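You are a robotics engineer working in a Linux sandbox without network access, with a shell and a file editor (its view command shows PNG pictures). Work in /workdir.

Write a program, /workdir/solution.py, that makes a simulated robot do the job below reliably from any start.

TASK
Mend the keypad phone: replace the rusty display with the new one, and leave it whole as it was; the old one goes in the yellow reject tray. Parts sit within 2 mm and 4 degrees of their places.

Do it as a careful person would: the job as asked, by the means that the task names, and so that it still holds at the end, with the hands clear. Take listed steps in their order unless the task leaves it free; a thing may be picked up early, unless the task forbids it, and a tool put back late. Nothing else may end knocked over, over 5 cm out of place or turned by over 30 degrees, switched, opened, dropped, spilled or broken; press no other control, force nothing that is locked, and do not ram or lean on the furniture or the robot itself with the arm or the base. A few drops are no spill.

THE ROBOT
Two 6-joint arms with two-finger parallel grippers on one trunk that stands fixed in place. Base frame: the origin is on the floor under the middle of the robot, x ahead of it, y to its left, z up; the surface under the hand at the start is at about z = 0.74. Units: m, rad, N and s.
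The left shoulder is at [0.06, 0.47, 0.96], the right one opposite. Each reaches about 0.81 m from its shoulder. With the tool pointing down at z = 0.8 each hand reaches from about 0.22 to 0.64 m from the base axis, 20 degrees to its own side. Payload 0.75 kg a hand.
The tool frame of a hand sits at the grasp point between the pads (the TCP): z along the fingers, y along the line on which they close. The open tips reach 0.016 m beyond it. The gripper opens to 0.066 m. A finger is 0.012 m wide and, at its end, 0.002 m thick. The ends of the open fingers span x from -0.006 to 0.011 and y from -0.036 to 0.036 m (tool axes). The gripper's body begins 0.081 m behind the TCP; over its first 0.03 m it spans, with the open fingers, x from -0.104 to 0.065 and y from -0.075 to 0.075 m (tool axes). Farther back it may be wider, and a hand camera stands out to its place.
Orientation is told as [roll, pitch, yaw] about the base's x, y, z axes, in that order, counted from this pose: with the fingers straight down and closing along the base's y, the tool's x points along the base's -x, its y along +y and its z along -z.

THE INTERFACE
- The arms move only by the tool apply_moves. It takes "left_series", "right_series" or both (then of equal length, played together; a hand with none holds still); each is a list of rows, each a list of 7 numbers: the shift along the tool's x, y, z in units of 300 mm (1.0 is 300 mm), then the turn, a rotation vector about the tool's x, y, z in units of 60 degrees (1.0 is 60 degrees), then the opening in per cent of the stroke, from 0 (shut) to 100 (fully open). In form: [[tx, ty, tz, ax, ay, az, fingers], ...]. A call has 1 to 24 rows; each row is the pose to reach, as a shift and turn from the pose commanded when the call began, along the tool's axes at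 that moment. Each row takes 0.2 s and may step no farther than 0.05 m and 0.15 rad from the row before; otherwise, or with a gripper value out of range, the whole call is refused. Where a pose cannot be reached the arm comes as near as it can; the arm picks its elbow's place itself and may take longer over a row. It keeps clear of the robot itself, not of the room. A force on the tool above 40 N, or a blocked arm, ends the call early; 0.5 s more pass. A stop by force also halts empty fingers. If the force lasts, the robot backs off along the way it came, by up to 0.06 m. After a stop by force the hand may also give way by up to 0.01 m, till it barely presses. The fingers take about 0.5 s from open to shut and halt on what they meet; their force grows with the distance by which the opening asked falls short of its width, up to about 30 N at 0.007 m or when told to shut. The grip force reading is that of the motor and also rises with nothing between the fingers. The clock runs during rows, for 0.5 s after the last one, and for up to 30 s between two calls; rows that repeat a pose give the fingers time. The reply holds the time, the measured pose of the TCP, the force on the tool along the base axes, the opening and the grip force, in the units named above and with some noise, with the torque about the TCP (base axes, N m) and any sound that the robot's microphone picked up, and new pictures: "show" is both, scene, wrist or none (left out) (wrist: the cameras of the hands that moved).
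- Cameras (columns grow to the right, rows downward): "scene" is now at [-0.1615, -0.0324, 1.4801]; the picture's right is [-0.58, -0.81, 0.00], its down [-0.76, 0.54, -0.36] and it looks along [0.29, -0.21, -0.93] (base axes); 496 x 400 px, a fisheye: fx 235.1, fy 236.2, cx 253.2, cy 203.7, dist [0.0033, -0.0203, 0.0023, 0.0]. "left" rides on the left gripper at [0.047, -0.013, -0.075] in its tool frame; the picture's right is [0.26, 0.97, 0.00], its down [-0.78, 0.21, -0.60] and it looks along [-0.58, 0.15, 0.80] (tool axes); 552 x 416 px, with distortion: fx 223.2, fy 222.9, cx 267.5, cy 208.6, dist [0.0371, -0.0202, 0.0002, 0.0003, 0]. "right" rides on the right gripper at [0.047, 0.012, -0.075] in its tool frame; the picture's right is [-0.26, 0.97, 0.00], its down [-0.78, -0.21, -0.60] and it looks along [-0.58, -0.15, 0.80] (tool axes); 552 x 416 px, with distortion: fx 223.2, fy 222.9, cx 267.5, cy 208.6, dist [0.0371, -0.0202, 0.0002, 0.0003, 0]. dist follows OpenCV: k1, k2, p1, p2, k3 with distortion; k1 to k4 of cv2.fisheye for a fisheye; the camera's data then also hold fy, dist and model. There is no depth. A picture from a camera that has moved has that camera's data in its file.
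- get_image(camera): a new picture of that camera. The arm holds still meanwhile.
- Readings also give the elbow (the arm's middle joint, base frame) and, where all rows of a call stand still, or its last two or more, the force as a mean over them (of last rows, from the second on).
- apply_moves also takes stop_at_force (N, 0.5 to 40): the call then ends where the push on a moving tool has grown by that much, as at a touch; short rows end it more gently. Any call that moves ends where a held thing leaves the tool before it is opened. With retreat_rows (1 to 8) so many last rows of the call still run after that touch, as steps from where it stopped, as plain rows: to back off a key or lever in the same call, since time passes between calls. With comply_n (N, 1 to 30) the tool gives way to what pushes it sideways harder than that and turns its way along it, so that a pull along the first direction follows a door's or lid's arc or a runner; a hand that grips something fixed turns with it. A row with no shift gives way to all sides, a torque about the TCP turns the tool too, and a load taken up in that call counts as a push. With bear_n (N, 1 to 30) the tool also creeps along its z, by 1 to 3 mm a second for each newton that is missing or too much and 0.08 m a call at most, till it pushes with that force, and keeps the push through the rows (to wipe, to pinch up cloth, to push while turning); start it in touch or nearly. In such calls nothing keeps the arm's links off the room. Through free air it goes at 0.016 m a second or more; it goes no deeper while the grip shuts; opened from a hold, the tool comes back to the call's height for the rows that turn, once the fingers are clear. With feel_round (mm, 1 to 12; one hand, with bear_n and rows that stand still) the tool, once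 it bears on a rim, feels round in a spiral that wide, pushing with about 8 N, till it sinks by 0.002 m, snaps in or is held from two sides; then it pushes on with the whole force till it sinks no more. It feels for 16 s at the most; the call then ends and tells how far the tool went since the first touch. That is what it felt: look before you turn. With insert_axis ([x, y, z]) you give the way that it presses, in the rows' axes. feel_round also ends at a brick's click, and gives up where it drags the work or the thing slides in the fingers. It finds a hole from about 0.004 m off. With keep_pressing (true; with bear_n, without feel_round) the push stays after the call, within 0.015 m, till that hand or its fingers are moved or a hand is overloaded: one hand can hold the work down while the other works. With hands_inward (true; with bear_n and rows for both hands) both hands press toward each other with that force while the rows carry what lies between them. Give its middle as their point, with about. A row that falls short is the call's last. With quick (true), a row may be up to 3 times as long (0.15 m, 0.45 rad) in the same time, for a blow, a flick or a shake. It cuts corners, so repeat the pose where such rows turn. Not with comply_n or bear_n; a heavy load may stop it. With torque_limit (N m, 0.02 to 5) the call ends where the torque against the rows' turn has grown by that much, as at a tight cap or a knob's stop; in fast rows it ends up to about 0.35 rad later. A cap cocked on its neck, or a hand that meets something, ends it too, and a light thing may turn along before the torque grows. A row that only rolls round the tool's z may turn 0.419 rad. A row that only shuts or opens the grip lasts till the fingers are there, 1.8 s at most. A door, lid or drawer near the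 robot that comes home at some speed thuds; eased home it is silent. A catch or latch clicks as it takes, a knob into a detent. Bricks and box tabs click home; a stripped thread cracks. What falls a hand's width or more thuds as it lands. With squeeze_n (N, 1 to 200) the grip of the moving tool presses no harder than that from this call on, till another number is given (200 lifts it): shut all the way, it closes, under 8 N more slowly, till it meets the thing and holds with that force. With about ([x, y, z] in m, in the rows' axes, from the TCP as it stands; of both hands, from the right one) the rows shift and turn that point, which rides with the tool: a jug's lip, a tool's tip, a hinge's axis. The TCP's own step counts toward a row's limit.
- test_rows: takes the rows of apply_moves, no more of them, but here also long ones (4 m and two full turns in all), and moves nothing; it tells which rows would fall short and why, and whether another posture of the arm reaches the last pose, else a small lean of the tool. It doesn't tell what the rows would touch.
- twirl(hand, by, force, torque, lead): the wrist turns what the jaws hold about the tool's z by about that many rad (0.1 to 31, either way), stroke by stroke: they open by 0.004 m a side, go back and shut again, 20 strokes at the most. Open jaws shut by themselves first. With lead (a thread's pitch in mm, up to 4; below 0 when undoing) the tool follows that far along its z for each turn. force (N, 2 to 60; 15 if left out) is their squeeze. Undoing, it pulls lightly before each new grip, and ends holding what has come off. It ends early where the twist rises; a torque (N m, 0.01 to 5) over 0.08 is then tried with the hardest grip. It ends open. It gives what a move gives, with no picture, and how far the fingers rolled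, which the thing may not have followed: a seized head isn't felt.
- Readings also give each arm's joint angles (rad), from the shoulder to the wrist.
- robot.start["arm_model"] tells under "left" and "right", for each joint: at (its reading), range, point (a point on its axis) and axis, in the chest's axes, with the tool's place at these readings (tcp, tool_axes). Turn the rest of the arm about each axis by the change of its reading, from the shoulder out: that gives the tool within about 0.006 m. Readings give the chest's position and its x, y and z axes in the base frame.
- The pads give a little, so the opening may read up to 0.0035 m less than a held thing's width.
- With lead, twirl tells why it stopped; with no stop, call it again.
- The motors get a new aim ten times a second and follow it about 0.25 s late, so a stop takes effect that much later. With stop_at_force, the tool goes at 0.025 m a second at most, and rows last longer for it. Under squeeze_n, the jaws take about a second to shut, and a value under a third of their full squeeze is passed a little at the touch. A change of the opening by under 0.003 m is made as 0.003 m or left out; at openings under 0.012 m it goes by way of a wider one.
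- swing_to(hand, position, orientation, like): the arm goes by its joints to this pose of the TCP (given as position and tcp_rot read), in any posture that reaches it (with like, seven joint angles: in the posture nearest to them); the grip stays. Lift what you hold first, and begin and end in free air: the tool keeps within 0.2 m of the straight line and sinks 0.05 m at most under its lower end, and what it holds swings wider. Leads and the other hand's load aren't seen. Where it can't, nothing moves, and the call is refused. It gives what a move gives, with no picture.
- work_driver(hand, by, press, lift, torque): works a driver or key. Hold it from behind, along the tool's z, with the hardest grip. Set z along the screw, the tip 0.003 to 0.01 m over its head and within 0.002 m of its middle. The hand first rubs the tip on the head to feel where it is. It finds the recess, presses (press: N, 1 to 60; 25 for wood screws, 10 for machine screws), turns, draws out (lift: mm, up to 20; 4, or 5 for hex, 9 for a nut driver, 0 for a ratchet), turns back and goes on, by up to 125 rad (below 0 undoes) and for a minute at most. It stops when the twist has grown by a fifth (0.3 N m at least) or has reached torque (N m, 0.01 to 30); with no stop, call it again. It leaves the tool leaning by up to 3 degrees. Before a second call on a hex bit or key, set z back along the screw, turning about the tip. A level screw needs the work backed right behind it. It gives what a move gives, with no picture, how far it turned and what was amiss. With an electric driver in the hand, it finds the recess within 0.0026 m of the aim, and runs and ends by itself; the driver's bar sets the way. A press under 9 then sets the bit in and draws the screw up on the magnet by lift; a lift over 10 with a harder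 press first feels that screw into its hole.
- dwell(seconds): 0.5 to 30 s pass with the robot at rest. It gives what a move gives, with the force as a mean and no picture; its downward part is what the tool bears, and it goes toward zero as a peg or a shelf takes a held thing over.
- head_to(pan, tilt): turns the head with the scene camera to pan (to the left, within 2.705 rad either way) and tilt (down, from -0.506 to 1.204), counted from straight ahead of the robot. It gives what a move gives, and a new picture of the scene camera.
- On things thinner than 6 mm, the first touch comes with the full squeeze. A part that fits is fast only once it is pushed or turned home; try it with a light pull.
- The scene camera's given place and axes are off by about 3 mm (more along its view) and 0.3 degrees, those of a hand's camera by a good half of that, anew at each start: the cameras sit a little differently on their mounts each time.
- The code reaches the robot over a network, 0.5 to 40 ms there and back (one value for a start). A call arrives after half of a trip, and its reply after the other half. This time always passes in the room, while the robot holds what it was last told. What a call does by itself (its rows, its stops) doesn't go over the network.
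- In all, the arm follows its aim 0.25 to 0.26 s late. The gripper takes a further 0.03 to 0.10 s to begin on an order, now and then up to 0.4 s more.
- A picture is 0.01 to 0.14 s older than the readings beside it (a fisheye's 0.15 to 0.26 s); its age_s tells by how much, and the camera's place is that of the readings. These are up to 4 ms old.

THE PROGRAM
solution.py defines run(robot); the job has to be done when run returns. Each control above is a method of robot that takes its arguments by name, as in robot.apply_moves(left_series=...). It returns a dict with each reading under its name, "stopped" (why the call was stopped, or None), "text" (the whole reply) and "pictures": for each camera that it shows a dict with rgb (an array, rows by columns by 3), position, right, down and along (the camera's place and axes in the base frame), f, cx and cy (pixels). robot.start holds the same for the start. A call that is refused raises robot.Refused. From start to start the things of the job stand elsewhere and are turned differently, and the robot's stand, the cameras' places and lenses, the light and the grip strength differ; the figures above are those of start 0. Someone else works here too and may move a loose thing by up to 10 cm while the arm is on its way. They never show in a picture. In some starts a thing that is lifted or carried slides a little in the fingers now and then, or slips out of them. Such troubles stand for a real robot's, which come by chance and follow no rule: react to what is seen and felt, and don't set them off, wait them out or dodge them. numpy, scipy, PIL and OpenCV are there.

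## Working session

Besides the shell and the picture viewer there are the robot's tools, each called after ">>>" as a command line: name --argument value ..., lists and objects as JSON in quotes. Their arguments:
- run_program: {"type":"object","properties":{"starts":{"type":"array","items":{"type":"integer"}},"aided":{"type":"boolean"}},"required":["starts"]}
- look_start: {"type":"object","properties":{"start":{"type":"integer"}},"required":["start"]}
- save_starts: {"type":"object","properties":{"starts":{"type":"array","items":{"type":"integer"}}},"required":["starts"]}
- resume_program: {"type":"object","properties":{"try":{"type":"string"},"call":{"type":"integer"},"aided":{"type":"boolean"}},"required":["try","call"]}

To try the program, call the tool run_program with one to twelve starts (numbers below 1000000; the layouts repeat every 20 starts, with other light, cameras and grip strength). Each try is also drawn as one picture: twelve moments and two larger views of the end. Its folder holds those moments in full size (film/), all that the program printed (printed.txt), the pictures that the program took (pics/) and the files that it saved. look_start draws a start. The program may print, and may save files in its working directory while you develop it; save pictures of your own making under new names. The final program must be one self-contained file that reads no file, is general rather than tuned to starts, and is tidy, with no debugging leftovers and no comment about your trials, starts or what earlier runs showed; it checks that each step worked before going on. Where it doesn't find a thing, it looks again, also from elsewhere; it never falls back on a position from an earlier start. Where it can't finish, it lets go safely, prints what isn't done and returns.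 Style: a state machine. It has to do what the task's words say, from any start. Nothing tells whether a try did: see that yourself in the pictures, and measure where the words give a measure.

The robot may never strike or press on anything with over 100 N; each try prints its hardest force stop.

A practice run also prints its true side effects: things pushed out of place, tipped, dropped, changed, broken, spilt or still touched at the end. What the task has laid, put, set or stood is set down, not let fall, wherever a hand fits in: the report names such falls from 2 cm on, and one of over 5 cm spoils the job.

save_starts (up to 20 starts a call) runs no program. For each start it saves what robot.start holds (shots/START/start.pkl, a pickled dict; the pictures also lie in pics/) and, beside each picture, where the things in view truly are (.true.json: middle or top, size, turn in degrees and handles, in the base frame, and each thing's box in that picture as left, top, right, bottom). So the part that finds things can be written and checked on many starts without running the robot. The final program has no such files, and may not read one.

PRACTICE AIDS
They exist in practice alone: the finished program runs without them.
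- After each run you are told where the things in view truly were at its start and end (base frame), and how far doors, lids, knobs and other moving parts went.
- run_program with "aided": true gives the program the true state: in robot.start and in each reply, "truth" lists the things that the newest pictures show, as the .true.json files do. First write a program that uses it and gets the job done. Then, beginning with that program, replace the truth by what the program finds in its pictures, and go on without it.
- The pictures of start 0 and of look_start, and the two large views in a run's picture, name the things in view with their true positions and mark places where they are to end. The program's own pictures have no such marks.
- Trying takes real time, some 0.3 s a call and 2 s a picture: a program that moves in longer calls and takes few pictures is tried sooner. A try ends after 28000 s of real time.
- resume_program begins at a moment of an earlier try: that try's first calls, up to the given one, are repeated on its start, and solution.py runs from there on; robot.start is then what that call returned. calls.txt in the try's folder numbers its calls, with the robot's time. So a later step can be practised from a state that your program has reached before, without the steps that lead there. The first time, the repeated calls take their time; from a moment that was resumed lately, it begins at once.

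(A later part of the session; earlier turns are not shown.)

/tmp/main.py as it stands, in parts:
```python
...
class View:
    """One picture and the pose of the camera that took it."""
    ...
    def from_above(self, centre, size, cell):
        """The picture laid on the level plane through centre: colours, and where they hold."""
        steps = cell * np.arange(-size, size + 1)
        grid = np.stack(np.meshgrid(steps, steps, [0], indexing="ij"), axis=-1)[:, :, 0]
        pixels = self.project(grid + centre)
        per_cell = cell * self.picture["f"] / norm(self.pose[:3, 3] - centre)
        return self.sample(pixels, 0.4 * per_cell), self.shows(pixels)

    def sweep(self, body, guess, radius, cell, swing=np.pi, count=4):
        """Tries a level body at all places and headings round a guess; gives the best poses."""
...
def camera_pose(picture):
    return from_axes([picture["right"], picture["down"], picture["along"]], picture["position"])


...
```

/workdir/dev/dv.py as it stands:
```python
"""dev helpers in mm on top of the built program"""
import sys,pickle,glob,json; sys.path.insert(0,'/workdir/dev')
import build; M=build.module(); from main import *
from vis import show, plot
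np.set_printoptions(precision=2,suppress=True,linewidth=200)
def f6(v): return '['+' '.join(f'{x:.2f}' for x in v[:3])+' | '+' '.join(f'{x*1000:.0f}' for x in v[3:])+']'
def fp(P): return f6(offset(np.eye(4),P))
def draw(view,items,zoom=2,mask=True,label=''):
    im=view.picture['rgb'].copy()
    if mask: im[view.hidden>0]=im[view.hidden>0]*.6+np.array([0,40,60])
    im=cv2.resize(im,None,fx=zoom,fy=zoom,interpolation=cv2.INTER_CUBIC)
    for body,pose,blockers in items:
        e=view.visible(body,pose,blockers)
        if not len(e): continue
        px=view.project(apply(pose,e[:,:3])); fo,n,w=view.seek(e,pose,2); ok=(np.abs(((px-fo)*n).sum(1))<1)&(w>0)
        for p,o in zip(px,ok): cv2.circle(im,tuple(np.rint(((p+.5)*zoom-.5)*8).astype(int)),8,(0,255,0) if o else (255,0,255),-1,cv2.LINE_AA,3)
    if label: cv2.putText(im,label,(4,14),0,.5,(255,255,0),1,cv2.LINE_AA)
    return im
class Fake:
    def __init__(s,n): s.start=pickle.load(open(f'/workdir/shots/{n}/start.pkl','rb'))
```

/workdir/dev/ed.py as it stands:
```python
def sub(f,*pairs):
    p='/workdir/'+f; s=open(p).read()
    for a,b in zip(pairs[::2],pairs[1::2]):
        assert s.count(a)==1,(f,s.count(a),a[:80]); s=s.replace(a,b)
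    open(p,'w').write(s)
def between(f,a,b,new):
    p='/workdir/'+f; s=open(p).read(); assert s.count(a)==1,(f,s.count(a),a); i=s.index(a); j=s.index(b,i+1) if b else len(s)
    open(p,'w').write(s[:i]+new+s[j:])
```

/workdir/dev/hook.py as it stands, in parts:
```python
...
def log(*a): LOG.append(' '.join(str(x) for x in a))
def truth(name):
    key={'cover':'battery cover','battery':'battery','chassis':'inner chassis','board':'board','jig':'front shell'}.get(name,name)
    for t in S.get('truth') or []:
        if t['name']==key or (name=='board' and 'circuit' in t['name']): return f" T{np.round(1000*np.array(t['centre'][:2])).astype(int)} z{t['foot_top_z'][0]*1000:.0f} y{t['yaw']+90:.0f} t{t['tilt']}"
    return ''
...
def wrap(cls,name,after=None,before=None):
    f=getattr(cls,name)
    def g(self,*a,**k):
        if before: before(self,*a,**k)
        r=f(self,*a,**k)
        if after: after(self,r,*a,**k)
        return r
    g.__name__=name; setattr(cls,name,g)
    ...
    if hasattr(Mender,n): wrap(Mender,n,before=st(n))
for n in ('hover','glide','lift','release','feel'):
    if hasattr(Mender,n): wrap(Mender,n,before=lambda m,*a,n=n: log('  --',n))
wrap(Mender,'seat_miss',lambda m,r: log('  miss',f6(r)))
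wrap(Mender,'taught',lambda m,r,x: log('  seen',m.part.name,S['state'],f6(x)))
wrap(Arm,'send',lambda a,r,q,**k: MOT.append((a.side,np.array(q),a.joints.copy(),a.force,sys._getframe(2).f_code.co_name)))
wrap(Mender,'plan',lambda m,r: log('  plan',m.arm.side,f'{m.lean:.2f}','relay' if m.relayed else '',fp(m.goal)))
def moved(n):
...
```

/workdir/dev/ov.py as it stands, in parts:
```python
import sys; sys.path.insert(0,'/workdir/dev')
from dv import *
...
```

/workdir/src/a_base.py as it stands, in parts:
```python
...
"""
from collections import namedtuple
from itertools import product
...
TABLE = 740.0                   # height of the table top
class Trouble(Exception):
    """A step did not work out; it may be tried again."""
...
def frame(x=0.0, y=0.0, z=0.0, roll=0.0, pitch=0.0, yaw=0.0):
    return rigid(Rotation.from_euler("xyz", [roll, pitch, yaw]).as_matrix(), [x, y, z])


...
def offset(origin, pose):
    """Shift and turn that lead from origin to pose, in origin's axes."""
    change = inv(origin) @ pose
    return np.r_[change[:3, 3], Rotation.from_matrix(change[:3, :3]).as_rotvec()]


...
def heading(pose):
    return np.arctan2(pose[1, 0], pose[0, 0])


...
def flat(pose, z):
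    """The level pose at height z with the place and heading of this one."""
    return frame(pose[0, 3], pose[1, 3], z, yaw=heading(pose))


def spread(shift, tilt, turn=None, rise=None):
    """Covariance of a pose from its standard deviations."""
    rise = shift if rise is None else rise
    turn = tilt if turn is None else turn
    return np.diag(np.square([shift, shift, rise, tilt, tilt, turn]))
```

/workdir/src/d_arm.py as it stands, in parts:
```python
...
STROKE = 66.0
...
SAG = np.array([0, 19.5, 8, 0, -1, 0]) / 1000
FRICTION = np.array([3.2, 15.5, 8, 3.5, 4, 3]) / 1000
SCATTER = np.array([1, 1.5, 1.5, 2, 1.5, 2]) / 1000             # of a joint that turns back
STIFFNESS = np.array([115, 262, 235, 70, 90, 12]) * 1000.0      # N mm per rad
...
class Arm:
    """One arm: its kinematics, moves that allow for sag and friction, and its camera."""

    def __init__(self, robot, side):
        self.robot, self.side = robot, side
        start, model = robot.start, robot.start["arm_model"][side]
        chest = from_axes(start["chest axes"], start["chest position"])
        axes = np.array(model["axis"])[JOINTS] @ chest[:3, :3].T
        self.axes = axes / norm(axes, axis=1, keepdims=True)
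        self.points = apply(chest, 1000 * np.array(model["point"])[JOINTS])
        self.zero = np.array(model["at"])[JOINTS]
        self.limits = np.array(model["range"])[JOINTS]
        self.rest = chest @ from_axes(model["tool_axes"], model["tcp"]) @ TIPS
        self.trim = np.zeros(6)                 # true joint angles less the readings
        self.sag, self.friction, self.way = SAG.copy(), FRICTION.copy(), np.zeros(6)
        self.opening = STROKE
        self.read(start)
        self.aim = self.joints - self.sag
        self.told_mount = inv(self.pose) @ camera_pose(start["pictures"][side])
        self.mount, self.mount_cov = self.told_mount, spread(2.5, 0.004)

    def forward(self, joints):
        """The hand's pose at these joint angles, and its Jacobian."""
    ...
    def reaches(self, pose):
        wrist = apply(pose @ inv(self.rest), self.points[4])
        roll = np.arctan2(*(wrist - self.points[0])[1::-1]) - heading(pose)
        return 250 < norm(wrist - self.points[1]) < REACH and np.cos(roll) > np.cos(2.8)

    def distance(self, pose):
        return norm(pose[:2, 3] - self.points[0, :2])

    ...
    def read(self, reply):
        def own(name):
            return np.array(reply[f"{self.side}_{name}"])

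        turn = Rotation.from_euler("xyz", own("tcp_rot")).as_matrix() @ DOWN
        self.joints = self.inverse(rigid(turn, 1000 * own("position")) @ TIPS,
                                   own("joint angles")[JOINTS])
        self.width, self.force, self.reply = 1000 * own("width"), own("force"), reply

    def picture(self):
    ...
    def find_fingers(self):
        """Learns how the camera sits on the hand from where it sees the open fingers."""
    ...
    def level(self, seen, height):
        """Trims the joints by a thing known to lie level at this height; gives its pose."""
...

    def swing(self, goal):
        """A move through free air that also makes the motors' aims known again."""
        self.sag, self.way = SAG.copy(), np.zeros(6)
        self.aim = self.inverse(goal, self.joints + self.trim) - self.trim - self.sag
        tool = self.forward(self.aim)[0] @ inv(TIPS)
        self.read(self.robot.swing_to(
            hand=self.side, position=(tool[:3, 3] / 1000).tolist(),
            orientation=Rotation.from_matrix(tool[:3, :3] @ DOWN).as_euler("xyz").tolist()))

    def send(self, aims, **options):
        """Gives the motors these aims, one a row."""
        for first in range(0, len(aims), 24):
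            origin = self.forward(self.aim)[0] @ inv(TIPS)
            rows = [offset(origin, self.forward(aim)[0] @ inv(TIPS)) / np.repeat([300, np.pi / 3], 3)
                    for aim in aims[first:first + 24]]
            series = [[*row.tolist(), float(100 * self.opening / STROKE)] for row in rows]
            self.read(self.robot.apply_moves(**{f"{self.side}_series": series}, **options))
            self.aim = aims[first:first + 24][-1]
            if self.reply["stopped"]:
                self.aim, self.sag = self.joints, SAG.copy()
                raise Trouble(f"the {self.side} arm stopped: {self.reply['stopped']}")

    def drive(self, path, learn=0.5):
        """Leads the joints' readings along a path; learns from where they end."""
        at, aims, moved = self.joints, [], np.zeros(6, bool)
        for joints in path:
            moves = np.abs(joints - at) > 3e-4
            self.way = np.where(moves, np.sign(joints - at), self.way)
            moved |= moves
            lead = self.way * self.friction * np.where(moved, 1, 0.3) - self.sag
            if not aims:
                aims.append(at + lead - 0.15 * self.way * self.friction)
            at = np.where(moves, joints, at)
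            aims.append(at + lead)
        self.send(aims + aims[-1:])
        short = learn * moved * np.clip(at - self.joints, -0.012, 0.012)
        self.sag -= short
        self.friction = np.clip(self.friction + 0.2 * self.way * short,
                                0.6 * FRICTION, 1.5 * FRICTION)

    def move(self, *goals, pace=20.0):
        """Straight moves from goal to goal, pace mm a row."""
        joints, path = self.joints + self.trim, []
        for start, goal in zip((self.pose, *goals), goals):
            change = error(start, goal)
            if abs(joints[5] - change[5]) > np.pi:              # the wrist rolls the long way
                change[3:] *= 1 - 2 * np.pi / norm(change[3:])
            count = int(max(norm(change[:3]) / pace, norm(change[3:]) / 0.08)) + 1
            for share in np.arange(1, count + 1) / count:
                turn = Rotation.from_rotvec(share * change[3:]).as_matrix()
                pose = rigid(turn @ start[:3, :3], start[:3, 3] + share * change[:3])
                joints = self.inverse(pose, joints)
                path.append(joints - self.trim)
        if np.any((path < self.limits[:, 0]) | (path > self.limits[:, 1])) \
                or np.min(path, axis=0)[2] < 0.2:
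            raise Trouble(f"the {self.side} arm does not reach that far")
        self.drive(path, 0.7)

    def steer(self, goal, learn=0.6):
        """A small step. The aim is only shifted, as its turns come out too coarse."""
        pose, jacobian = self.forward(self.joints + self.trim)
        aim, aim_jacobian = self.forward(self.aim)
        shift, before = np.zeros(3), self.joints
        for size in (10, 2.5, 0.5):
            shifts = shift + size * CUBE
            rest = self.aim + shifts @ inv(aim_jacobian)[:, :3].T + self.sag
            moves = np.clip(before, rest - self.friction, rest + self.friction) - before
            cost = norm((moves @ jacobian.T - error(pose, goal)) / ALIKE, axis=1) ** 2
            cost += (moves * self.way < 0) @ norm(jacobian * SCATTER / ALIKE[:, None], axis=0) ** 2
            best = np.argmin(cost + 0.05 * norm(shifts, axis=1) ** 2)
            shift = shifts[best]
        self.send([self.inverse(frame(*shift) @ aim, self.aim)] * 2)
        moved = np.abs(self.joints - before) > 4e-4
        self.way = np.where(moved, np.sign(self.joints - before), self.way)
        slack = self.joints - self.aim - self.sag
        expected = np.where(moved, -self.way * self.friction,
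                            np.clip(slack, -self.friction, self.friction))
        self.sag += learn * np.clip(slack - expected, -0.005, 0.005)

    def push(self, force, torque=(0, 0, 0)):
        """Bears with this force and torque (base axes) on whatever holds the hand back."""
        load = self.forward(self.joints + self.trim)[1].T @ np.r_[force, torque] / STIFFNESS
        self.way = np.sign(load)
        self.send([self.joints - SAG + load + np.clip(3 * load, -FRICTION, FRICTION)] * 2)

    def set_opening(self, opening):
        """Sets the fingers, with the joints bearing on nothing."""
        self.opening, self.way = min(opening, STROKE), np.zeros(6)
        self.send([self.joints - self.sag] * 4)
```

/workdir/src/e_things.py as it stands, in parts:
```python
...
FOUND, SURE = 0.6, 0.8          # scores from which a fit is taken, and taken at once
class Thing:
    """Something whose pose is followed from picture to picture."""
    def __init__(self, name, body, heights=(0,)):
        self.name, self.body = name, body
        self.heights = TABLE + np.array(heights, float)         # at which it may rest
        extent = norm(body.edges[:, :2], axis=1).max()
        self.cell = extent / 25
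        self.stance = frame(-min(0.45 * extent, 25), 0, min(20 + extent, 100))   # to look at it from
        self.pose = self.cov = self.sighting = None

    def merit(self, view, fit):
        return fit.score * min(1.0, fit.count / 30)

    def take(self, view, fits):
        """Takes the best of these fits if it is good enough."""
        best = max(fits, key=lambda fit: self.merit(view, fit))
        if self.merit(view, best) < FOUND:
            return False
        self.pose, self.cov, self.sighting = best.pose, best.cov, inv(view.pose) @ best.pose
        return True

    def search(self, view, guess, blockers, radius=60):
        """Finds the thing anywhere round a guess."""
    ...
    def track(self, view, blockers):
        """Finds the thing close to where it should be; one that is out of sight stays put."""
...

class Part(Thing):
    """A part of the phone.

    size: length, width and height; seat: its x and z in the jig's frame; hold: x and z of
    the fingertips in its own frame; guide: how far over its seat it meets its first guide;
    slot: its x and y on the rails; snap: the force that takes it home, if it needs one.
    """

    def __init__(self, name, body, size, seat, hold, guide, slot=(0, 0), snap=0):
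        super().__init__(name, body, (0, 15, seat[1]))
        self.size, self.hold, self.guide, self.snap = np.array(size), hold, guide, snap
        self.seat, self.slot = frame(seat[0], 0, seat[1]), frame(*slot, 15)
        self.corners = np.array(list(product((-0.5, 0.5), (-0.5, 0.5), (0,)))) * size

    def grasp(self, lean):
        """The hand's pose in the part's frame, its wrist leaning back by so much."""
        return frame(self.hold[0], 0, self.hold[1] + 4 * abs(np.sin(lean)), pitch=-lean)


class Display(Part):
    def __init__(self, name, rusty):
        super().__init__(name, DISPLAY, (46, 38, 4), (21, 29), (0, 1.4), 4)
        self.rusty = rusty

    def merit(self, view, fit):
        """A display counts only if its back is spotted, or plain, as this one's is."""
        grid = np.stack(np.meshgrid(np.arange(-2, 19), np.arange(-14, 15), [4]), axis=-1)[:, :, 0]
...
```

View /workdir/pics/v.png

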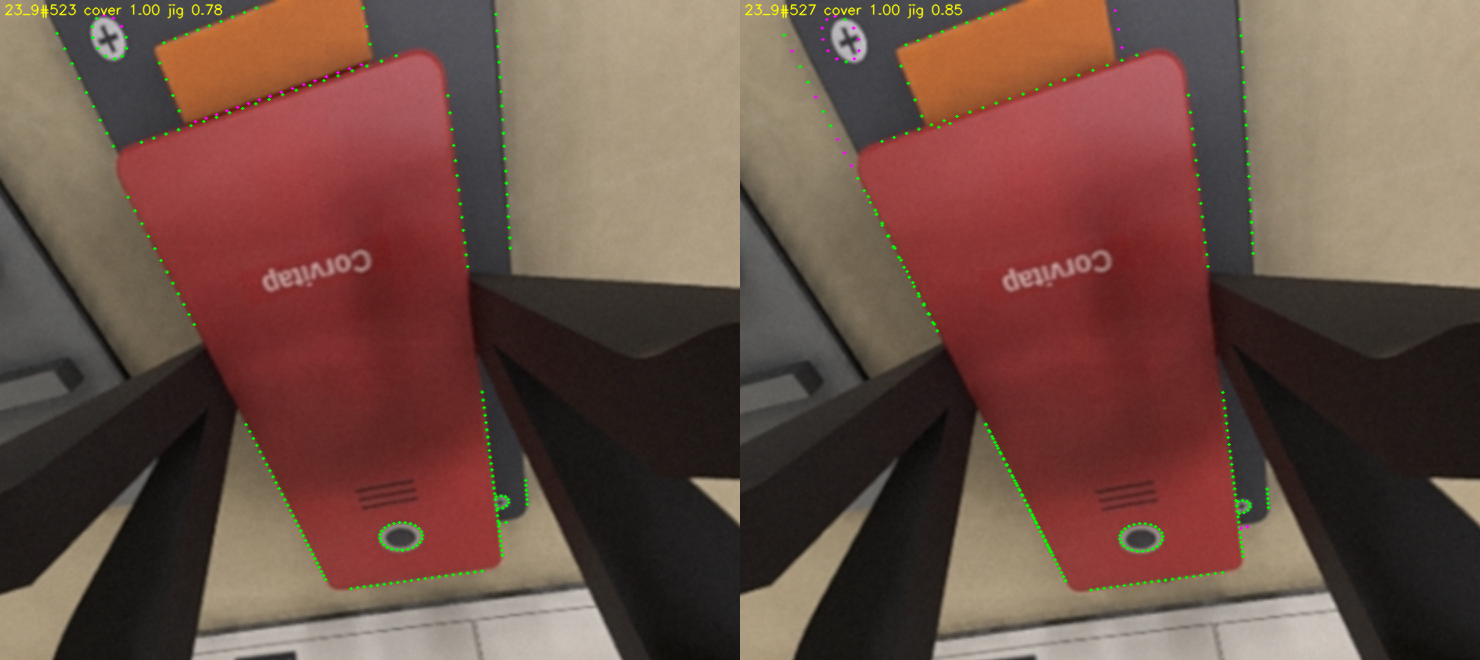

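```bash
cd /workdir && python3 - <<'E'
import sys; sys.path.insert(0,'dev')
from ed import *
sub('src/a_base.py','from collections import namedtuple','import re\nfrom collections import namedtuple')
sub('src/d_arm.py',
'FRICTION = np.array([3.2, 15.5, 8, 3.5, 4, 3]) / 1000','FRICTION = np.array([3, 14.5, 7.5, 3, 4, 3]) / 1000',
'''    def __init__(self, robot, side):
        self.robot, self.side = robot, side
''','''    def __init__(self, robot, side, sounds):
        self.robot, self.side, self.sounds = robot, side, sounds
''',
'self.sag, self.friction, self.way = SAG.copy(), FRICTION.copy(), np.zeros(6)','self.sag, self.way = SAG, np.zeros(6)   # way: how each joint last moved',
'''        self.width, self.force, self.reply = 1000 * own("width"), own("force"), reply
''','''        self.width, self.force = 1000 * own("width"), own("force")
        heard = "".join(re.findall("heard:.*", reply.get("text", "")))
        self.sounds += re.findall("snap|pop", heard)
''',
'        self.sag, self.way = SAG.copy(), np.zeros(6)\n','        self.sag, self.way = SAG, np.zeros(6)\n',
'''            self.read(self.robot.apply_moves(**{f"{self.side}_series": series}, **options))
            self.aim = aims[first:first + 24][-1]
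            if self.reply["stopped"]:
                self.aim, self.sag = self.joints, SAG.copy()
                raise Trouble(f"the {self.side} arm stopped: {self.reply['stopped']}")
''','''            reply = self.robot.apply_moves(**{f"{self.side}_series": series})
            self.read(reply)
            self.aim = aims[first:first + 24][-1]
            if reply["stopped"]:
                self.aim, self.sag = self.joints, SAG
                raise Trouble(f"the {self.side} arm stopped: {reply['stopped']}")

    def learn(self, surprise):
        """Takes up part of the way by which the joints came to rest elsewhere than foreseen."""
        self.sag = np.clip(self.sag + 0.6 * surprise, SAG - SAG_RANGE, SAG + SAG_RANGE)
''',
'def send(self, aims, **options):','def send(self, aims):',
'def drive(self, path, learn=0.5):','def drive(self, path):',
'lead = self.way * self.friction * np.where','lead = self.way * FRICTION * np.where',
'0.15 * self.way * self.friction)','0.15 * self.way * FRICTION)',
'''        short = learn * moved * np.clip(at - self.joints, -0.012, 0.012)
        self.sag -= short
        self.friction = np.clip(self.friction + 0.2 * self.way * short,
                                0.6 * FRICTION, 1.5 * FRICTION)
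''','''        self.learn(moved * np.clip(self.joints - at, -0.008, 0.008))
''',
'self.drive(path, 0.7)','self.drive(path)',
'def steer(self, goal, learn=0.6):','def steer(self, goal):',
'rest - self.friction, rest + self.friction','rest - FRICTION, rest + FRICTION',
'''        expected = np.where(moved, -self.way * self.friction,
                            np.clip(slack, -self.friction, self.friction))
        self.sag += learn * np.clip(slack - expected, -0.005, 0.005)
''','''        expected = np.where(moved, -self.way * FRICTION, np.clip(slack, -FRICTION, FRICTION))
        self.learn(np.clip(slack - expected, -0.005, 0.005))
''',
'SCATTER = ','SAG_RANGE = np.array([2, 8, 7, 4, 10, 4]) / 1000                # by which SAG may be off\nSCATTER = ',
'''    def push(self, force, torque=(0, 0, 0)):
        """Bears with this force and torque (base axes) on whatever holds the hand back."""
        load = self.forward(self.joints + self.trim)[1].T @ np.r_[force, torque] / STIFFNESS
''','''    def push(self, force):
        """Bears with this force (N, base axes) on whatever holds the hand back."""
        load = self.forward(self.joints + self.trim)[1][:3].T @ force / STIFFNESS
''',
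'self.send([self.joints - self.sag] * 4)','self.send([self.joints - SAG] * 4)')

sub('src/e_things.py',
'        self.pose = self.cov = self.sighting = None\n','        self.pose = self.cov = self.sighting = None\n        self.lost = True\n',
'''        if self.merit(view, best) < FOUND:
            return False
        self.pose, self.cov, self.sighting = best.pose, best.cov, inv(view.pose) @ best.pose
        return True
''','''        self.lost = self.merit(view, best) < FOUND
        if not self.lost:
            self.pose, self.cov, self.sighting = best.pose, best.cov, inv(view.pose) @ best.pose
        return not self.lost
''')
between('src/e_things.py','class Part(Thing):','    def merit(self, view, fit):\n        """A display','''class Part(Thing):
    """A part of the phone.

    size: length, width and height; seat: its x and z in the jig's frame; hold: x and z of
    the fingertips in its own frame; gape: the opening with which the fingers come over it;
    guide: how far over its seat it meets its first guide; slot: its x and y on the rails;
    snaps: whether it has to be pressed home.
    """

    def __init__(self, name, body, size, seat, hold, gape, guide=4, slot=None, snaps=False):
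        super().__init__(name, body, (0, 15, seat[1]))
        self.size, self.hold, self.gape = np.array(size), hold, gape
        self.guide, self.snaps = guide, snaps
        self.seat, self.slot = frame(seat[0], 0, seat[1]), slot and frame(*slot, 15)

    def grasp(self, lean):
        """The hand's pose in the part's frame, its wrist leaning back by so much."""
        return frame(self.hold[0], 0, self.hold[1] + 4.7 * abs(np.sin(lean)), pitch=-lean)


class Display(Part):
    def __init__(self, name, rusty):
        super().__init__(name, DISPLAY, (46, 38, 4), (21, 29), (0, 1.4), 45)
        self.rusty = rusty

''')
E
cat > src/f_mender.py <<'E'


# ---------------------------------------------------------------- the job

CARRY = TABLE + 55              # a part's underside clears everything at this height
TRAVEL = TABLE + 85             # and so do the empty fingers
LEANS = sorted(np.arange(-0.3, 0.46, 0.05), key=lambda lean: abs(lean - 0.01))
EASY_LEAN = 0.22                # a part is rather handed on than gripped with more lean
TRIES = 10                      # grasps and troubles that one move may take


class Mender:
    """The state machine. Each state is a method that returns the next state."""

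    def __init__(self, robot):
        self.robot, self.sounds = robot, []
        self.arms = [Arm(robot, side, self.sounds) for side in ("right", "left")]
        self.jig, self.rails, self.tray = (
            Thing("jig", JIG), Thing("rails", RAILS), Thing("reject tray", TRAY))
        self.stack = [
            Part("cover", COVER, (116, 50, 15.5), (0, 30), (-18, 5), 61, 10, (0, -81), True),
            Part("battery", BATTERY, (53, 34, 5), (-16.6, 37.7), (0, 1.8), 42, 4, (0, -21)),
            Part("chassis", CHASSIS, (112, 46, 5), (0, 32.7), (-12, 1.5), 55, 5, (0, 35), True),
            Part("board", BOARD, (108, 42, 3), (0, 33), (-10, -1.8), 48, 4, (6, 95))]
        old, new = Display("rusty display", True), Display("new display", False)
        self.parts = [*self.stack, old, new]
        self.moves = [*((part, self.rails) for part in self.stack), (old, self.tray),
                      *((part, self.jig) for part in [new, *self.stack[::-1]])]
        self.inside = {*self.stack, old}
        self.arm = None         # the arm that is out over the table
        self.lean = None        # of its grasp
        self.grip = None        # the held part's pose in the hand
        self.goal = None        # the pose in which the held part is to end
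        self.ground = None      # what it is to lie in or on; None for the table
        self.spots = []         # free places on the table
        self.tries = 0

    @property
    def part(self):
        return self.moves[0][0]

    @property
    def place(self):
        return self.moves[0][1]

    def run(self):
        state = self.survey
        while state:
            try:
                state = state()
            except (Trouble, self.robot.Refused) as trouble:
                print(f"{self.part.name} to {self.place.name}: {trouble}")
                self.tries += 1
                state = self.recover if self.tries <= TRIES + 2 else self.finish

    # -- states

    def survey(self):
        """Finds the phone."""
        for arm in self.arms:
            arm.find_fingers()
            self.park(arm)
        cover = self.stack[0]
        self.find(cover)
        self.jig.pose = cover.pose @ inv(cover.seat)
        self.find(self.jig)
        for part in self.inside:
            part.pose = self.jig.pose @ part.seat
        return self.look

    def look(self):
        """Sees where the part is, and so what is left to do with it."""
        part, place = self.part, self.place
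        if place.lost:
            self.find(place)
        self.find(part)
        if norm((part.pose - place.pose)[:2, 3]) < 60:
            self.watch(place)
        if not self.arrived():
            return self.pick
        if place is self.jig and part.snaps and not self.snapped():
            return self.press
        return self.advance

    def advance(self):
        part, place = self.moves.pop(0)
        if place is self.jig:
            self.inside.add(part)
        self.tries = 0
        return self.look if self.moves else self.finish

    def pick(self):
        """Grips the part and lifts it."""
        self.tries += 1
        if self.tries > TRIES:
            return self.finish
        self.plan()
        arm, part = self.arm, self.part
        grasp = part.grasp(self.lean)
        arm.set_opening(part.gape)
        self.travel(frame(z=30) @ part.pose @ grasp)
        for height in (part.size[2] - part.hold[1] + 7, 3.5):
            self.watch(part)
            arm.move(frame(z=height) @ part.pose @ grasp, pace=5)
        for _ in range(8):
            self.watch(part)
            miss = offset(part.pose @ grasp, arm.pose)
            if norm(miss[:3] / [1.5, 0.8, 0.5]) < 1.2 or arm.force[2] > 5:
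                break
            arm.steer(part.pose @ grasp)
        arm.set_opening(0)
        if not self.holds():
            raise Trouble("the fingers did not close on it")
        self.grip = inv(grasp @ frame(miss[0], 0, miss[2], pitch=miss[4]))
        self.watch(part)
        self.inside.discard(part)
        self.sounds.clear()
        if arm.side == "left":
            arm.level(part.pose, part.pose[2, 3])
        self.lift()
        return self.insert if self.ground is self.jig else self.lay

    def lay(self):
        """Sets the held part down on the rails, in the tray or on the table."""
        self.carry(self.goal)
        if self.ground:
            spot = inv(self.ground.pose) @ self.goal
            self.watch(self.part, self.ground)
            self.goal = flat(self.ground.pose @ spot, self.goal[2, 3])
        self.touch_down(self.goal @ inv(self.grip))
        self.release()
        return self.look

    def insert(self):
        """Lowers the held part into its seat, watching it and the jig."""
        self.carry(self.jig.pose @ self.part.seat)
        for _ in range(4):
            self.hover(self.part.guide + 4)
            if self.glide():
                self.release()
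                return self.look
            self.lift()
        raise Trouble("it does not sink into its seat")

    def press(self):
        """Pushes the seated part home with the shut fingertips."""
        arm, part = self.arm, self.part
        arm.set_opening(0)
        for x in (0, -35, 12):
            spot = frame(x, 0, part.size[2], pitch=-self.lean)
            self.travel(frame(z=20) @ part.pose @ spot)
            self.watch(part)
            self.touch_down(part.pose @ spot)
            for force in (10, 14, 18, 22, 26):
                if not self.snapped():
                    arm.push((0, 0, -force))
            arm.move(frame(z=20) @ arm.pose, pace=6)
            if self.snapped():
                return self.look
        return self.pick

    def recover(self):
        """Gets the hand clear; a part that it still holds is first put down."""
        if self.grip is not None and self.holds():
            part = self.part
            self.lift()
            if part.slot is None or self.rails.lost:
                self.ground, self.goal = None, self.spare_spot()
            else:
                self.ground, self.goal = self.rails, self.rails.pose @ part.slot
            return self.lay
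        if self.arm:
            self.release()
        if self.tries > TRIES:
            return self.finish
        return self.survey if self.jig.sighting is None else self.look

    def finish(self):
        """Lets go, takes the hands away and tells what is left."""
        try:
            if self.grip is not None:
                self.touch_down(self.arm.pose, 60)
                self.release()
            for arm in self.arms:
                self.park(arm)
        except (Trouble, self.robot.Refused) as trouble:
            print(f"the hands are not clear: {trouble}")
        for part, place in self.moves:
            print(f"not done: {part.name} to {place.name}")

    # -- judging and planning

    def holds(self):
        return abs(self.arm.width - self.part.size[1] + 1.1) < 2

    def snapped(self):
        return self.sounds[-1:] == ["snap"]

    def arrived(self):
        part, place = self.part, self.place
        where = offset(place.pose, part.pose)
        if place is self.rails:
            return norm(where[:2] - part.slot[:2, 3]) < 15
        if place is self.tray:
            return np.all(np.abs(where[:2]) < 25) and where[2] < 10
        miss = offset(place.pose @ part.seat, part.pose)
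        return norm(miss[:2]) < 1.6 and miss[2] < 2.2 + part.snaps and norm(miss[3:]) < 0.05

    def goals(self):
        """The poses in which the part may end."""
        if self.place is self.tray:
            return [flat(self.tray.pose, TABLE + 4) @ frame(yaw=yaw)
                    for yaw in sorted(np.arange(-1.6, 1.7, 0.4), key=abs)]
        return [self.place.pose @ (self.part.seat if self.place is self.jig else self.part.slot)]

    def transfer(self, source, goals, most=1.0):
        """An arm, a lean and a goal with which the part gets there in one grasp, or None."""
        for lean, arm, goal in product(LEANS, self.arms, goals):
            grasp = self.part.grasp(lean)
            if abs(lean) < most and all(arm.reaches(flat(pose, z) @ grasp)
                                        for pose in (source, goal) for z in (pose[2, 3], CARRY)):
                return arm, lean, goal
        return None

    def plan(self):
        """Chooses the grasp; where no arm reaches both ends, the part is handed on by the table."""
        part, goals = self.part, self.goals()
        for most in (EASY_LEAN, 1.0):
            self.ground, way = self.place, self.transfer(part.pose, goals, most)
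            if way is None:
                spots = [spot for spot in self.bare_spots() if self.transfer(spot, goals, most)]
                self.ground, way = None, self.transfer(part.pose, spots, most)
            if way:
                break
        else:
            raise Trouble("no arm reaches")
        arm, self.lean, self.goal = way
        if arm is not self.arm and not self.inspect(arm, part, part.pose):
            raise Trouble("the other hand's camera does not show it")

    def bare_spots(self):
        """Poses between the arms round which the head's camera shows plain table, roomiest first."""
        centre, size, cell = np.array([350, 0, TABLE]), 45, 4
        rgb, _ = self.overview().from_above(centre, size, cell)
        rgb = cv2.GaussianBlur(np.log(rgb + 20), (0, 0), 1)
        plain = norm(np.gradient(rgb, axis=(0, 1)), axis=(0, 3)) < 0.04
        room = cell * cv2.distanceTransform(plain.astype(np.uint8), cv2.DIST_L2, 5)
        cells = sorted(product(range(20, 66, 3), range(21, 70, 3)), key=lambda ij: -room[ij])
        return [frame(*(centre + cell * np.array([i - size, j - size, 0])),
                      yaw=heading(self.jig.pose))
                for i, j in cells[:25] if room[i, j] > 40]

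    def spare_spot(self):
        spots = [spot for spot in self.bare_spots() if self.arm.reaches(spot @ inv(self.grip))]
        if not spots:
            raise Trouble("there is no free place on the table")
        return spots[0]

    # -- looking

    def overview(self):
        """The head camera's view, with the arms out of the way."""
        if self.arm and self.grip is None:
            self.park(self.arm)
        picture = self.robot.get_image(camera="scene")["pictures"]["scene"]
        return View(picture, camera_pose(picture))

    def guesses(self, thing):
        """Where to look: where it last was, then what the head's camera suggests."""
        if thing.pose is not None:
            yield thing.pose
        view = self.overview()
        found = [hit for z in thing.heights
                 for hit in view.sweep(thing.body, frame(400, -100, z), 420, 4, count=3)]
        for _, pose in sorted(found, key=lambda hit: -hit[0])[:5]:
            yield pose

    def find(self, thing):
        for guess in self.guesses(thing):
            arms = sorted(self.arms, key=lambda arm: arm.distance(guess) - 100 * (arm is self.arm))
            if any(self.inspect(arm, thing, guess) for arm in arms):
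                return
        raise Trouble(f"the {thing.name} is not to be seen")

    def inspect(self, arm, thing, guess):
        """Looks at a place from above; tells whether the thing is there."""
        for _ in range(3):
            guess = flat(guess, guess[2, 3])
            if np.cos(heading(guess)) < 0 and not isinstance(thing, Part):
                guess = guess @ frame(yaw=np.pi)
            stances = (guess @ frame(pitch=-lean) @ thing.stance for lean in LEANS)
            stance = next(filter(arm.reaches, stances), None)
            if stance is None:
                return False
            self.take_over(arm)
            self.travel(stance)
            if arm.opening < 40:
                arm.set_opening(STROKE)
            if not thing.search(arm.view(), guess, self.blockers(thing)):
                return False
            moved, guess = offset(guess, thing.pose), thing.pose
            if norm(moved[:2]) < 20 and abs(moved[5]) < 0.3:
                break
        if thing is self.jig:
            thing.pose = arm.level(thing.pose, TABLE)
        return True

    def blockers(self, thing):
        """What may hide the jig, the rails or the tray: the parts, with a margin."""
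        if isinstance(thing, Part):
            return []
        return [(part.body.solids + (-2, 2, -2, 2, 0, 0),
                 self.jig.pose @ part.seat if part in self.inside else part.pose)
                for part in self.parts if part in self.inside or part.pose is not None]

    def watch(self, *things):
        """Takes a picture and brings the poses of these things up to date."""
        view, part = self.arm.view(), self.part
        if self.grip is not None:
            part.pose = self.arm.pose @ self.grip
        for thing in things:
            if not thing.track(view, self.blockers(thing)):
                raise Trouble(f"the {thing.name} is not where it was")
            if self.grip is not None:
                self.grip = inv(self.arm.pose) @ part.pose

    # -- moving

    def park(self, arm):
        if arm is self.arm:
            arm.move(frame(z=max(TRAVEL + 30 - arm.pose[2, 3], 0)) @ arm.pose)
            self.arm = None
        arm.swing(frame(300, 400 if arm.side == "left" else -400, 960))

    def take_over(self, arm):
        if self.arm is not arm:
            if self.arm:
                self.park(self.arm)
            self.arm = arm

    def travel(self, goal):
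        """Moves the hand to a pose by a way that clears everything."""
        arm = self.arm
        if norm((goal - arm.pose)[:2, 3]) > 40:
            for pose in (arm.pose, goal):
                if pose[2, 3] < TRAVEL - 10:
                    arm.move(frame(z=TRAVEL - pose[2, 3]) @ pose)
        arm.move(goal)

    def lift(self):
        """Draws the held part straight up out of whatever holds it."""
        arm, start = self.arm, self.arm.pose
        arm.move(frame(z=5) @ start, pace=2)
        for force in (5, 8, 12, 16, 22):
            if arm.pose[2, 3] > start[2, 3] + 1.5:
                break
            arm.push((0, 0, force))
        else:
            raise Trouble("it does not come off")
        arm.move(frame(z=self.part.guide + 8) @ start, pace=3)

    def carry(self, goal):
        """Brings the held part over a goal, low but clear of everything."""
        for pose in (self.arm.pose @ self.grip, goal):
            self.arm.move(flat(pose, CARRY) @ inv(self.grip), pace=15)

    def touch_down(self, pose, depth=14):
        """Lowers the hand to about this pose, till it bears on something."""
        arm = self.arm
        arm.move(frame(z=9) @ pose, pace=6)
        for height in np.arange(7, -depth, -1.5):
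            arm.steer(frame(z=height) @ pose)
            if arm.force[2] > 4 or arm.pose[2, 3] > pose[2, 3] + height + 2.5:
                break

    def seat_miss(self):
        """Looks, and tells how far the held part is off its seat."""
        self.watch(self.part, self.jig)
        return offset(self.jig.pose @ self.part.seat, self.part.pose)

    def over_seat(self, height):
        return self.jig.pose @ self.part.seat @ frame(z=height) @ inv(self.grip)

    def hover(self, height):
        """Brings the held part square over its seat."""
        self.seat_miss()
        for _ in range(6):
            self.arm.move(self.over_seat(height + 6), self.over_seat(height), pace=3.5)
            miss = self.seat_miss() - [0, 0, height, 0, 0, 0]
            if np.all(np.abs(miss) < [1.2, 1.2, 1.5, 0.015, 0.015, 0.005]):
                break

    def glide(self):
        """Steers the held part down; tells whether it came to rest on its seat."""
        arm, part = self.arm, self.part
        miss = self.seat_miss()
        height = miss[2]
        for _ in range(30):
            aside = norm(miss[:2])
            height -= 1.2 if aside < 0.5 or height < part.guide else 0.3
            arm.steer(self.over_seat(height))
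            miss = self.seat_miss()
            if arm.force[2] > 5 or miss[2] > height + 3:
                break
        arm.push((0, 0, -4))
        miss = self.seat_miss()
        return norm(miss[:2]) < 1.5 and miss[2] < 1.4 + 1.2 * part.snaps

    def release(self):
        """Opens the fingers and takes them up and away."""
        arm, part = self.arm, self.part
        if self.grip is not None:
            part.pose, self.grip = arm.pose @ self.grip, None
        arm.set_opening(part.gape)
        arm.move(frame(z=25) @ arm.pose, pace=6)


def run(robot):
    Mender(robot).run()
E
python3 - <<'E'
import sys; sys.path.insert(0,'/workdir/dev')
from ed import *
sub('dev/hook.py',"key={'cover':'battery cover','battery':'battery','chassis':'inner chassis','board':'board','jig':'front shell'}.get(name,name)",
"key={'cover':'battery cover','battery':'blue battery','chassis':'inner chassis','board':'phone board','jig':'front shell','reject tray':'yellow reject tray'}.get(name,name)",
"wrap(Mender,'taught',lambda m,r,x: log('  seen',m.part.name,S['state'],f6(x)))\n",
'''wrap(Arm,'view',lambda a,v: S.update(view=v))
def seen(a,o):
    m=S['m']
    if o==0 and S['state']=='pick' and m.part in m.inside:
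        ft=S['view'].fit(JIG,m.part.pose@inv(m.part.seat),spread(2,.02),m.blockers(m.jig)); log('  seen',m.part.name,'pick',f6(offset(ft.pose@m.part.seat,m.part.pose)),f'{ft.score:.2f}')
wrap(Arm,'set_opening',before=seen)
wrap(Mender,'arrived',lambda m,r: m.place is m.jig and norm((m.part.pose-m.jig.pose)[:2,3])<60 and log('  seen',m.part.name,'look',f6(offset(m.jig.pose@m.part.seat,m.part.pose)),r))
''',
"'relay' if m.relayed else ''","'relay' if m.ground is None else ''",
"for n in ('hover','glide','lift','release','feel'):","for n in ('hover','glide','lift','release','feel','touch_down'):")
E
cat > dev/sm.py <<'E'
"""one-line-per-start summary of a run"""
import sys,glob,re
for d in sorted([d for r in sys.argv[1:] for d in glob.glob(f'/workdir/runs/{int(r):03d}_*')],key=lambda d:(d.split('/')[-1][:3],int(d.split('start')[1]))):
    L=open(d+'/log.txt').read().split('\n'); out=[]; 
    for l in L:
        s=l.strip()
        if '== ' in l:
            w=s.split(); k=w[2]
            if k=='pick': out.append(' '+w[3][:3]+':')
            elif k in('lay','insert','press'): out.append({'lay':'L','insert':'I','press':'P'}[k])
            elif k in('recover','finish'): out.append(f' {k.upper()}{w[0]} ')
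        elif s=='-- glide': out.append('g')
        elif s.startswith('## heard'): out.append('('+s[10:].replace('snap','s').replace('pop','p')+')')
        elif s.startswith('PRINT'): out.append(' <'+s.split(': ',1)[1][:70]+'>' if not s.startswith('PRINT not done') else '!')
        elif s.startswith('Traceback'): out.append(' TRACEBACK')
    print(d.split('/')[-1],''.join(out))
E
python3 -c "
import sys; sys.path.insert(0,'dev'); import hook"
```

```text
(no output)
```

>>> run_program --starts '[0,1,2,3,4,5]' --aided true

```text
start 0: the program ran to its end; ended at 520 s after 551 calls; force stops 0; side effects: none; picture: runs/024_start0/film.png
truly, at the start (base frame, m): new display middle [0.464, 0.107, 0.757], turned -99.0 degrees; front shell middle [0.385, -0.11, 0.771], turned -90.0 degrees; battery cover middle [0.385, -0.11, 0.778], turned -90.0 degrees; rejects top [0.305, 0.08, 0.744], turned -87.0 degrees; yellow reject tray middle [0.305, 0.08, 0.751], turned -87.0 degrees; parts board middle [0.355, -0.31, 0.747], turned -90.0 degrees; parts board middle [0.464, 0.107, 0.747], turned -98.0 degrees; yellow small plug middle [0.431, 0.354, 0.744], turned -90.0 degrees; leaflet middle [0.686, -0.011, 0.873], turned -98.0 degrees; orange keypad phone middle [0.546, 0.328, 0.772], turned -90.0 degrees; yellow lead middle [0.289, 0.375, 0.742]; yellow wide plug middle [0.431, 0.396, 0.744], turned -90.0 degrees
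truly, at the end (base frame, m): new display middle [0.406, -0.11, 0.771], turned -90.0 degrees; front shell middle [0.385, -0.11, 0.771], turned -90.0 degrees; battery cover middle [0.385, -0.11, 0.778], turned -90.0 degrees; rusty display middle [0.305, 0.079, 0.746], turned -178.0 degrees; rejects top [0.305, 0.08, 0.744], turned -87.0 degrees; yellow lead middle [0.289, 0.375, 0.742]; parts board middle [0.355, -0.31, 0.747], turned -90.0 degrees; yellow wide plug middle [0.431, 0.396, 0.744], turned -90.0 degrees; orange keypad phone middle [0.546, 0.328, 0.772], turned -90.0 degrees; purple phone middle [0.567, 0.416, 0.772], turned -90.0 degrees; green phone middle [0.564, 0.504, 0.772], turned -90.0 degrees; yellow reject tray middle [0.305, 0.08, 0.751], turned -87.0 degrees; parts board middle [0.464, 0.107, 0.747], turned -98.0 degrees

start 1: the program ran to its end; ended at 656 s after 701 calls; force stops 0; side effects: none; picture: runs/024_start1/film.png
truly, at the start (base frame, m): new display middle [0.517, 0.182, 0.757], turned -116.0 degrees; front shell middle [0.485, -0.06, 0.771], turned -90.0 degrees; battery cover middle [0.485, -0.06, 0.778], turned -90.0 degrees; rejects top [0.419, 0.047, 0.744], turned -173.0 degrees; yellow reject tray middle [0.419, 0.047, 0.751], turned -173.0 degrees; parts board middle [0.517, 0.182, 0.747], turned -115.0 degrees; parts board middle [0.455, -0.26, 0.747], turned -90.0 degrees; yellow lead middle [0.389, 0.425, 0.742]
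truly, at the end (base frame, m): new display middle [0.506, -0.06, 0.771], turned -90.0 degrees; phone board middle [0.485, -0.06, 0.775], turned -90.0 degrees; front shell middle [0.485, -0.06, 0.771], turned -90.0 degrees; battery cover middle [0.485, -0.06, 0.778], turned -90.0 degrees; rusty display middle [0.42, 0.043, 0.746], turned -173.0 degrees; rejects top [0.419, 0.047, 0.744], turned -173.0 degrees; yellow lead middle [0.389, 0.425, 0.742]; parts board middle [0.455, -0.26, 0.747], turned -90.0 degrees; parts board middle [0.517, 0.182, 0.747], turned -115.0 degrees; orange keypad phone middle [0.646, 0.378, 0.772], turned -90.0 degrees; purple phone middle [0.667, 0.466, 0.772], turned -90.0 degrees; yellow reject tray middle [0.419, 0.047, 0.751], turned -173.0 degrees; green phone middle [0.664, 0.554, 0.772], turned -90.0 degrees
new display to jig: the left arm stopped: stopped in row 4 (left hand): the held thing left the tool; the commanded pose is now the measured one

start 2: the program ran to its end; ended at 838 s after 543 calls; force stops 0; side effects: none; picture: runs/024_start2/film.png
truly, at the start (base frame, m): new display middle [0.479, 0.134, 0.757], turned -94.0 degrees; front shell middle [0.385, -0.06, 0.771], turned -90.0 degrees; battery cover middle [0.385, -0.06, 0.778], turned -90.0 degrees; rejects top [0.305, 0.13, 0.744], turned -87.0 degrees; yellow reject tray middle [0.305, 0.13, 0.751], turned -87.0 degrees; parts board middle [0.479, 0.134, 0.747], turned -93.0 degrees; parts board middle [0.355, -0.26, 0.747], turned -90.0 degrees; leaflet middle [0.672, 0.06, 0.873], turned -91.0 degrees; yellow small plug middle [0.431, 0.404, 0.744], turned -90.0 degrees; orange keypad phone middle [0.546, 0.378, 0.772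], turned -90.0 degrees; yellow lead middle [0.289, 0.425, 0.742]; yellow wide plug middle [0.431, 0.446, 0.744], turned -90.0 degrees; purple phone middle [0.567, 0.466, 0.772], turned -90.0 degrees; brown pin plug middle [0.435, 0.522, 0.744], turned -90.0 degrees
truly, at the end (base frame, m): new display middle [0.479, 0.134, 0.757], turned -94.0 degrees; phone board middle [0.361, -0.165, 0.757], turned -90.0 degrees; blue battery middle [0.355, -0.283, 0.758], turned -89.0 degrees; front shell middle [0.385, -0.06, 0.771], turned -90.0 degrees; inner chassis middle [0.355, -0.225, 0.76], turned -90.0 degrees; battery cover middle [0.354, -0.343, 0.763], turned -90.0 degrees; rusty display middle [0.308, 0.128, 0.746], turned -41.0 degrees; rejects top [0.305, 0.127, 0.744], turned -87.0 degrees; yellow lead middle [0.289, 0.425, 0.742]; yellow small plug middle [0.431, 0.404, 0.744], turned -90.0 degrees; yellow wide plug middle [0.431, 0.446, 0.744], turned -90.0 degrees; parts board middle [0.355, -0.26, 0.747], turned -90.0 degrees; brown pin plug middle [0.435, 0.522, 0.744], turned -90.0 degrees; orange keypad phone middle [0.546, 0.378, 0.772], turned -90.0 degrees; purple phone middle [0.567, 0.466, 0.772], turned -90.0 degrees; yellow reject tray middle [0.305, 0.127, 0.751], turned -87.0 degrees
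new display to jig: the new display is not to be seen
new display to jig: the new display is not to be seen
new display to jig: the new display is not to be seen
new display to jig: the new display is not to be seen
new display to jig: the new display is not to be seen
new display to jig: the new display is not to be seen
new display to jig: the new display is not to be seen
new display to jig: the new display is not to be seen
new display to jig: the new display is not to be seen
new display to jig: the new display is not to be seen
new display to jig: the new display is not to be seen
not done: new display to jig
not done: board to jig
not done: chassis to jig
not done: battery to jig
not done: cover to jig

start 3: the program ran to its end; ended at 1028 s after 1197 calls; force stops 0; side effects: none; picture: runs/024_start3/film.png
truly, at the start (base frame, m): new display middle [0.445, 0.033, 0.757], turned -121.0 degrees; front shell middle [0.385, -0.16, 0.771], turned -90.0 degrees; battery cover middle [0.385, -0.16, 0.778], turned -90.0 degrees; rejects top [0.305, 0.03, 0.744], turned -87.0 degrees; yellow reject tray middle [0.305, 0.03, 0.751], turned -87.0 degrees; parts board middle [0.445, 0.033, 0.747], turned -120.0 degrees; parts board middle [0.355, -0.36, 0.747], turned -90.0 degrees; leaflet middle [0.66, -0.118, 0.873], turned -83.0 degrees; yellow small plug middle [0.431, 0.304, 0.744], turned -90.0 degrees; orange keypad phone middle [0.546, 0.278, 0.772], turned -90.0 degrees; yellow lead middle [0.289, 0.325, 0.742]; yellow wide plug middle [0.431, 0.346, 0.744], turned -90.0 degrees; purple phone middle [0.567, 0.366, 0.772], turned -90.0 degrees
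truly, at the end (base frame, m): new display middle [0.406, -0.16, 0.771], turned -90.0 degrees; phone board middle [0.366, -0.266, 0.757], turned -90.0 degrees; blue battery middle [0.353, -0.386, 0.758], turned -90.0 degrees; front shell middle [0.385, -0.16, 0.771], turned -90.0 degrees; inner chassis middle [0.355, -0.325, 0.76], turned -90.0 degrees; battery cover middle [0.349, -0.447, 0.763], turned -90.0 degrees; rusty display middle [0.306, 0.032, 0.746], turned -87.0 degrees; rejects top [0.305, 0.03, 0.744], turned -87.0 degrees; parts board middle [0.355, -0.36, 0.747], turned -90.0 degrees; yellow lead middle [0.289, 0.325, 0.742]; purple phone middle [0.567, 0.366, 0.772], turned -90.0 degrees; green phone middle [0.564, 0.454, 0.772], turned -90.0 degrees; orange keypad phone middle [0.546, 0.278, 0.772], turned -90.0 degrees; yellow reject tray middle [0.305, 0.03, 0.751], turned -87.0 degrees
rusty display to reject tray: the reject tray is not where it was
rusty display to reject tray: there is no free place on the table
rusty display to reject tray: there is no free place on the table
rusty display to reject tray: there is no free place on the table
new display to jig: the right arm stopped: stopped in row 2 (right hand): the held thing left the tool; the commanded pose is now the measured one
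new display to jig: the fingers did not close on it
board to jig: it does not sink into its seat
board to jig: it does not sink into its seat
board to jig: it does not sink into its seat
board to jig: it does not sink into its seat
board to jig: it does not sink into its seat
not done: board to jig
not done: chassis to jig
not done: battery to jig
not done: cover to jig

start 4: the program ran to its end; ended at 563 s after 582 calls; force stops 0; side effects: none; picture: runs/024_start4/film.png
truly, at the start (base frame, m): new display middle [0.455, 0.105, 0.757], turned -66.0 degrees; front shell middle [0.385, -0.11, 0.771], turned -90.0 degrees; battery cover middle [0.385, -0.11, 0.778], turned -90.0 degrees; rejects top [0.305, 0.08, 0.744], turned -87.0 degrees; yellow reject tray middle [0.305, 0.08, 0.751], turned -87.0 degrees; parts board middle [0.455, 0.105, 0.747], turned -65.0 degrees; parts board middle [0.355, -0.31, 0.747], turned -90.0 degrees; yellow small plug middle [0.431, 0.354, 0.744], turned -90.0 degrees; yellow lead middle [0.289, 0.375, 0.742]; orange keypad phone middle [0.546, 0.328, 0.772], turned -90.0 degrees; leaflet middle [0.676, -0.044, 0.873], turned -78.0 degrees; yellow wide plug middle [0.431, 0.396, 0.744], turned -90.0 degrees
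truly, at the end (base frame, m): new display middle [0.406, -0.099, 0.771], turned -92.0 degrees; blue battery middle [0.369, -0.098, 0.781], turned -91.0 degrees; front shell middle [0.385, -0.099, 0.771], turned -92.0 degrees; inner chassis middle [0.385, -0.099, 0.778], turned -91.0 degrees; battery cover middle [0.355, -0.393, 0.763], turned -91.0 degrees; rusty display middle [0.307, 0.081, 0.746], turned -179.0 degrees; rejects top [0.305, 0.079, 0.744], turned -87.0 degrees; yellow lead middle [0.289, 0.375, 0.742]; parts board middle [0.355, -0.31, 0.747], turned -90.0 degrees; yellow wide plug middle [0.431, 0.396, 0.744], turned -90.0 degrees; orange keypad phone middle [0.546, 0.328, 0.772], turned -90.0 degrees; purple phone middle [0.567, 0.416, 0.772], turned -90.0 degrees; green phone middle [0.564, 0.504, 0.772], turned -90.0 degrees; yellow reject tray middle [0.305, 0.079, 0.751], turned -87.0 degrees; parts board middle [0.455, 0.105, 0.747], turned -65.0 degrees
cover to jig: the cover is not where it was
cover to jig: the cover is not where it was
cover to jig: the cover is not where it was
cover to jig: the cover is not where it was
cover to jig: the cover is not where it was
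cover to jig: the cover is not where it was
cover to jig: the cover is not where it was
cover to jig: the cover is not where it was
cover to jig: the cover is not where it was
cover to jig: the right arm stopped: stopped in row 4 (right hand): the held thing left the tool; the commanded pose is now the measured one
not done: cover to jig

start 5: the program ran to its end; ended at 666 s after 490 calls; force stops 0; side effects: none; picture: runs/024_start5/film.png
truly, at the start (base frame, m): new display middle [0.432, 0.109, 0.757], turned -75.0 degrees; front shell middle [0.385, -0.11, 0.771], turned -90.0 degrees; battery cover middle [0.385, -0.11, 0.778], turned -90.0 degrees; rejects top [0.305, 0.08, 0.744], turned -87.0 degrees; parts board middle [0.355, -0.31, 0.747], turned -90.0 degrees; yellow reject tray middle [0.305, 0.08, 0.751], turned -87.0 degrees; parts board middle [0.432, 0.109, 0.747], turned -74.0 degrees; leaflet middle [0.681, -0.075, 0.873], turned -100.0 degrees; yellow lead middle [0.289, 0.375, 0.742]
truly, at the end (base frame, m): new display middle [0.387, -0.044, 0.742], turned 102.0 degrees; phone board middle [0.361, -0.214, 0.757], turned -90.0 degrees; blue battery middle [0.356, -0.332, 0.758], turned -90.0 degrees; front shell middle [0.385, -0.11, 0.771], turned -90.0 degrees; inner chassis middle [0.354, -0.275, 0.76], turned -90.0 degrees; battery cover middle [0.353, -0.393, 0.763], turned -90.0 degrees; rusty display middle [0.306, 0.081, 0.746], turned -41.0 degrees; rejects top [0.305, 0.08, 0.744], turned -87.0 degrees; yellow lead middle [0.289, 0.375, 0.742]; parts board middle [0.355, -0.31, 0.747], turned -90.0 degrees; yellow wide plug middle [0.431, 0.396, 0.744], turned -90.0 degrees; yellow small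 plug middle [0.431, 0.354, 0.744], turned -90.0 degrees; brown pin plug middle [0.435, 0.472, 0.744], turned -90.0 degrees; orange keypad phone middle [0.546, 0.328, 0.772], turned -90.0 degrees; purple phone middle [0.567, 0.416, 0.772], turned -90.0 degrees; green phone middle [0.564, 0.504, 0.772], turned -90.0 degrees
new display to jig: the right arm stopped: stopped in row 11 (right hand): the held thing left the tool; the commanded pose is now the measured one
new display to jig: the new display is not to be seen
new display to jig: the new display is not to be seen
new display to jig: the new display is not to be seen
new display to jig: the new display is not to be seen
new display to jig: the new display is not to be seen
new display to jig: the new display is not to be seen
new display to jig: the new display is not to be seen
new display to jig: the new display is not to be seen
not done: new display to jig
not done: board to jig
not done: chassis to jig
not done: battery to jig
not done: cover to jig
```

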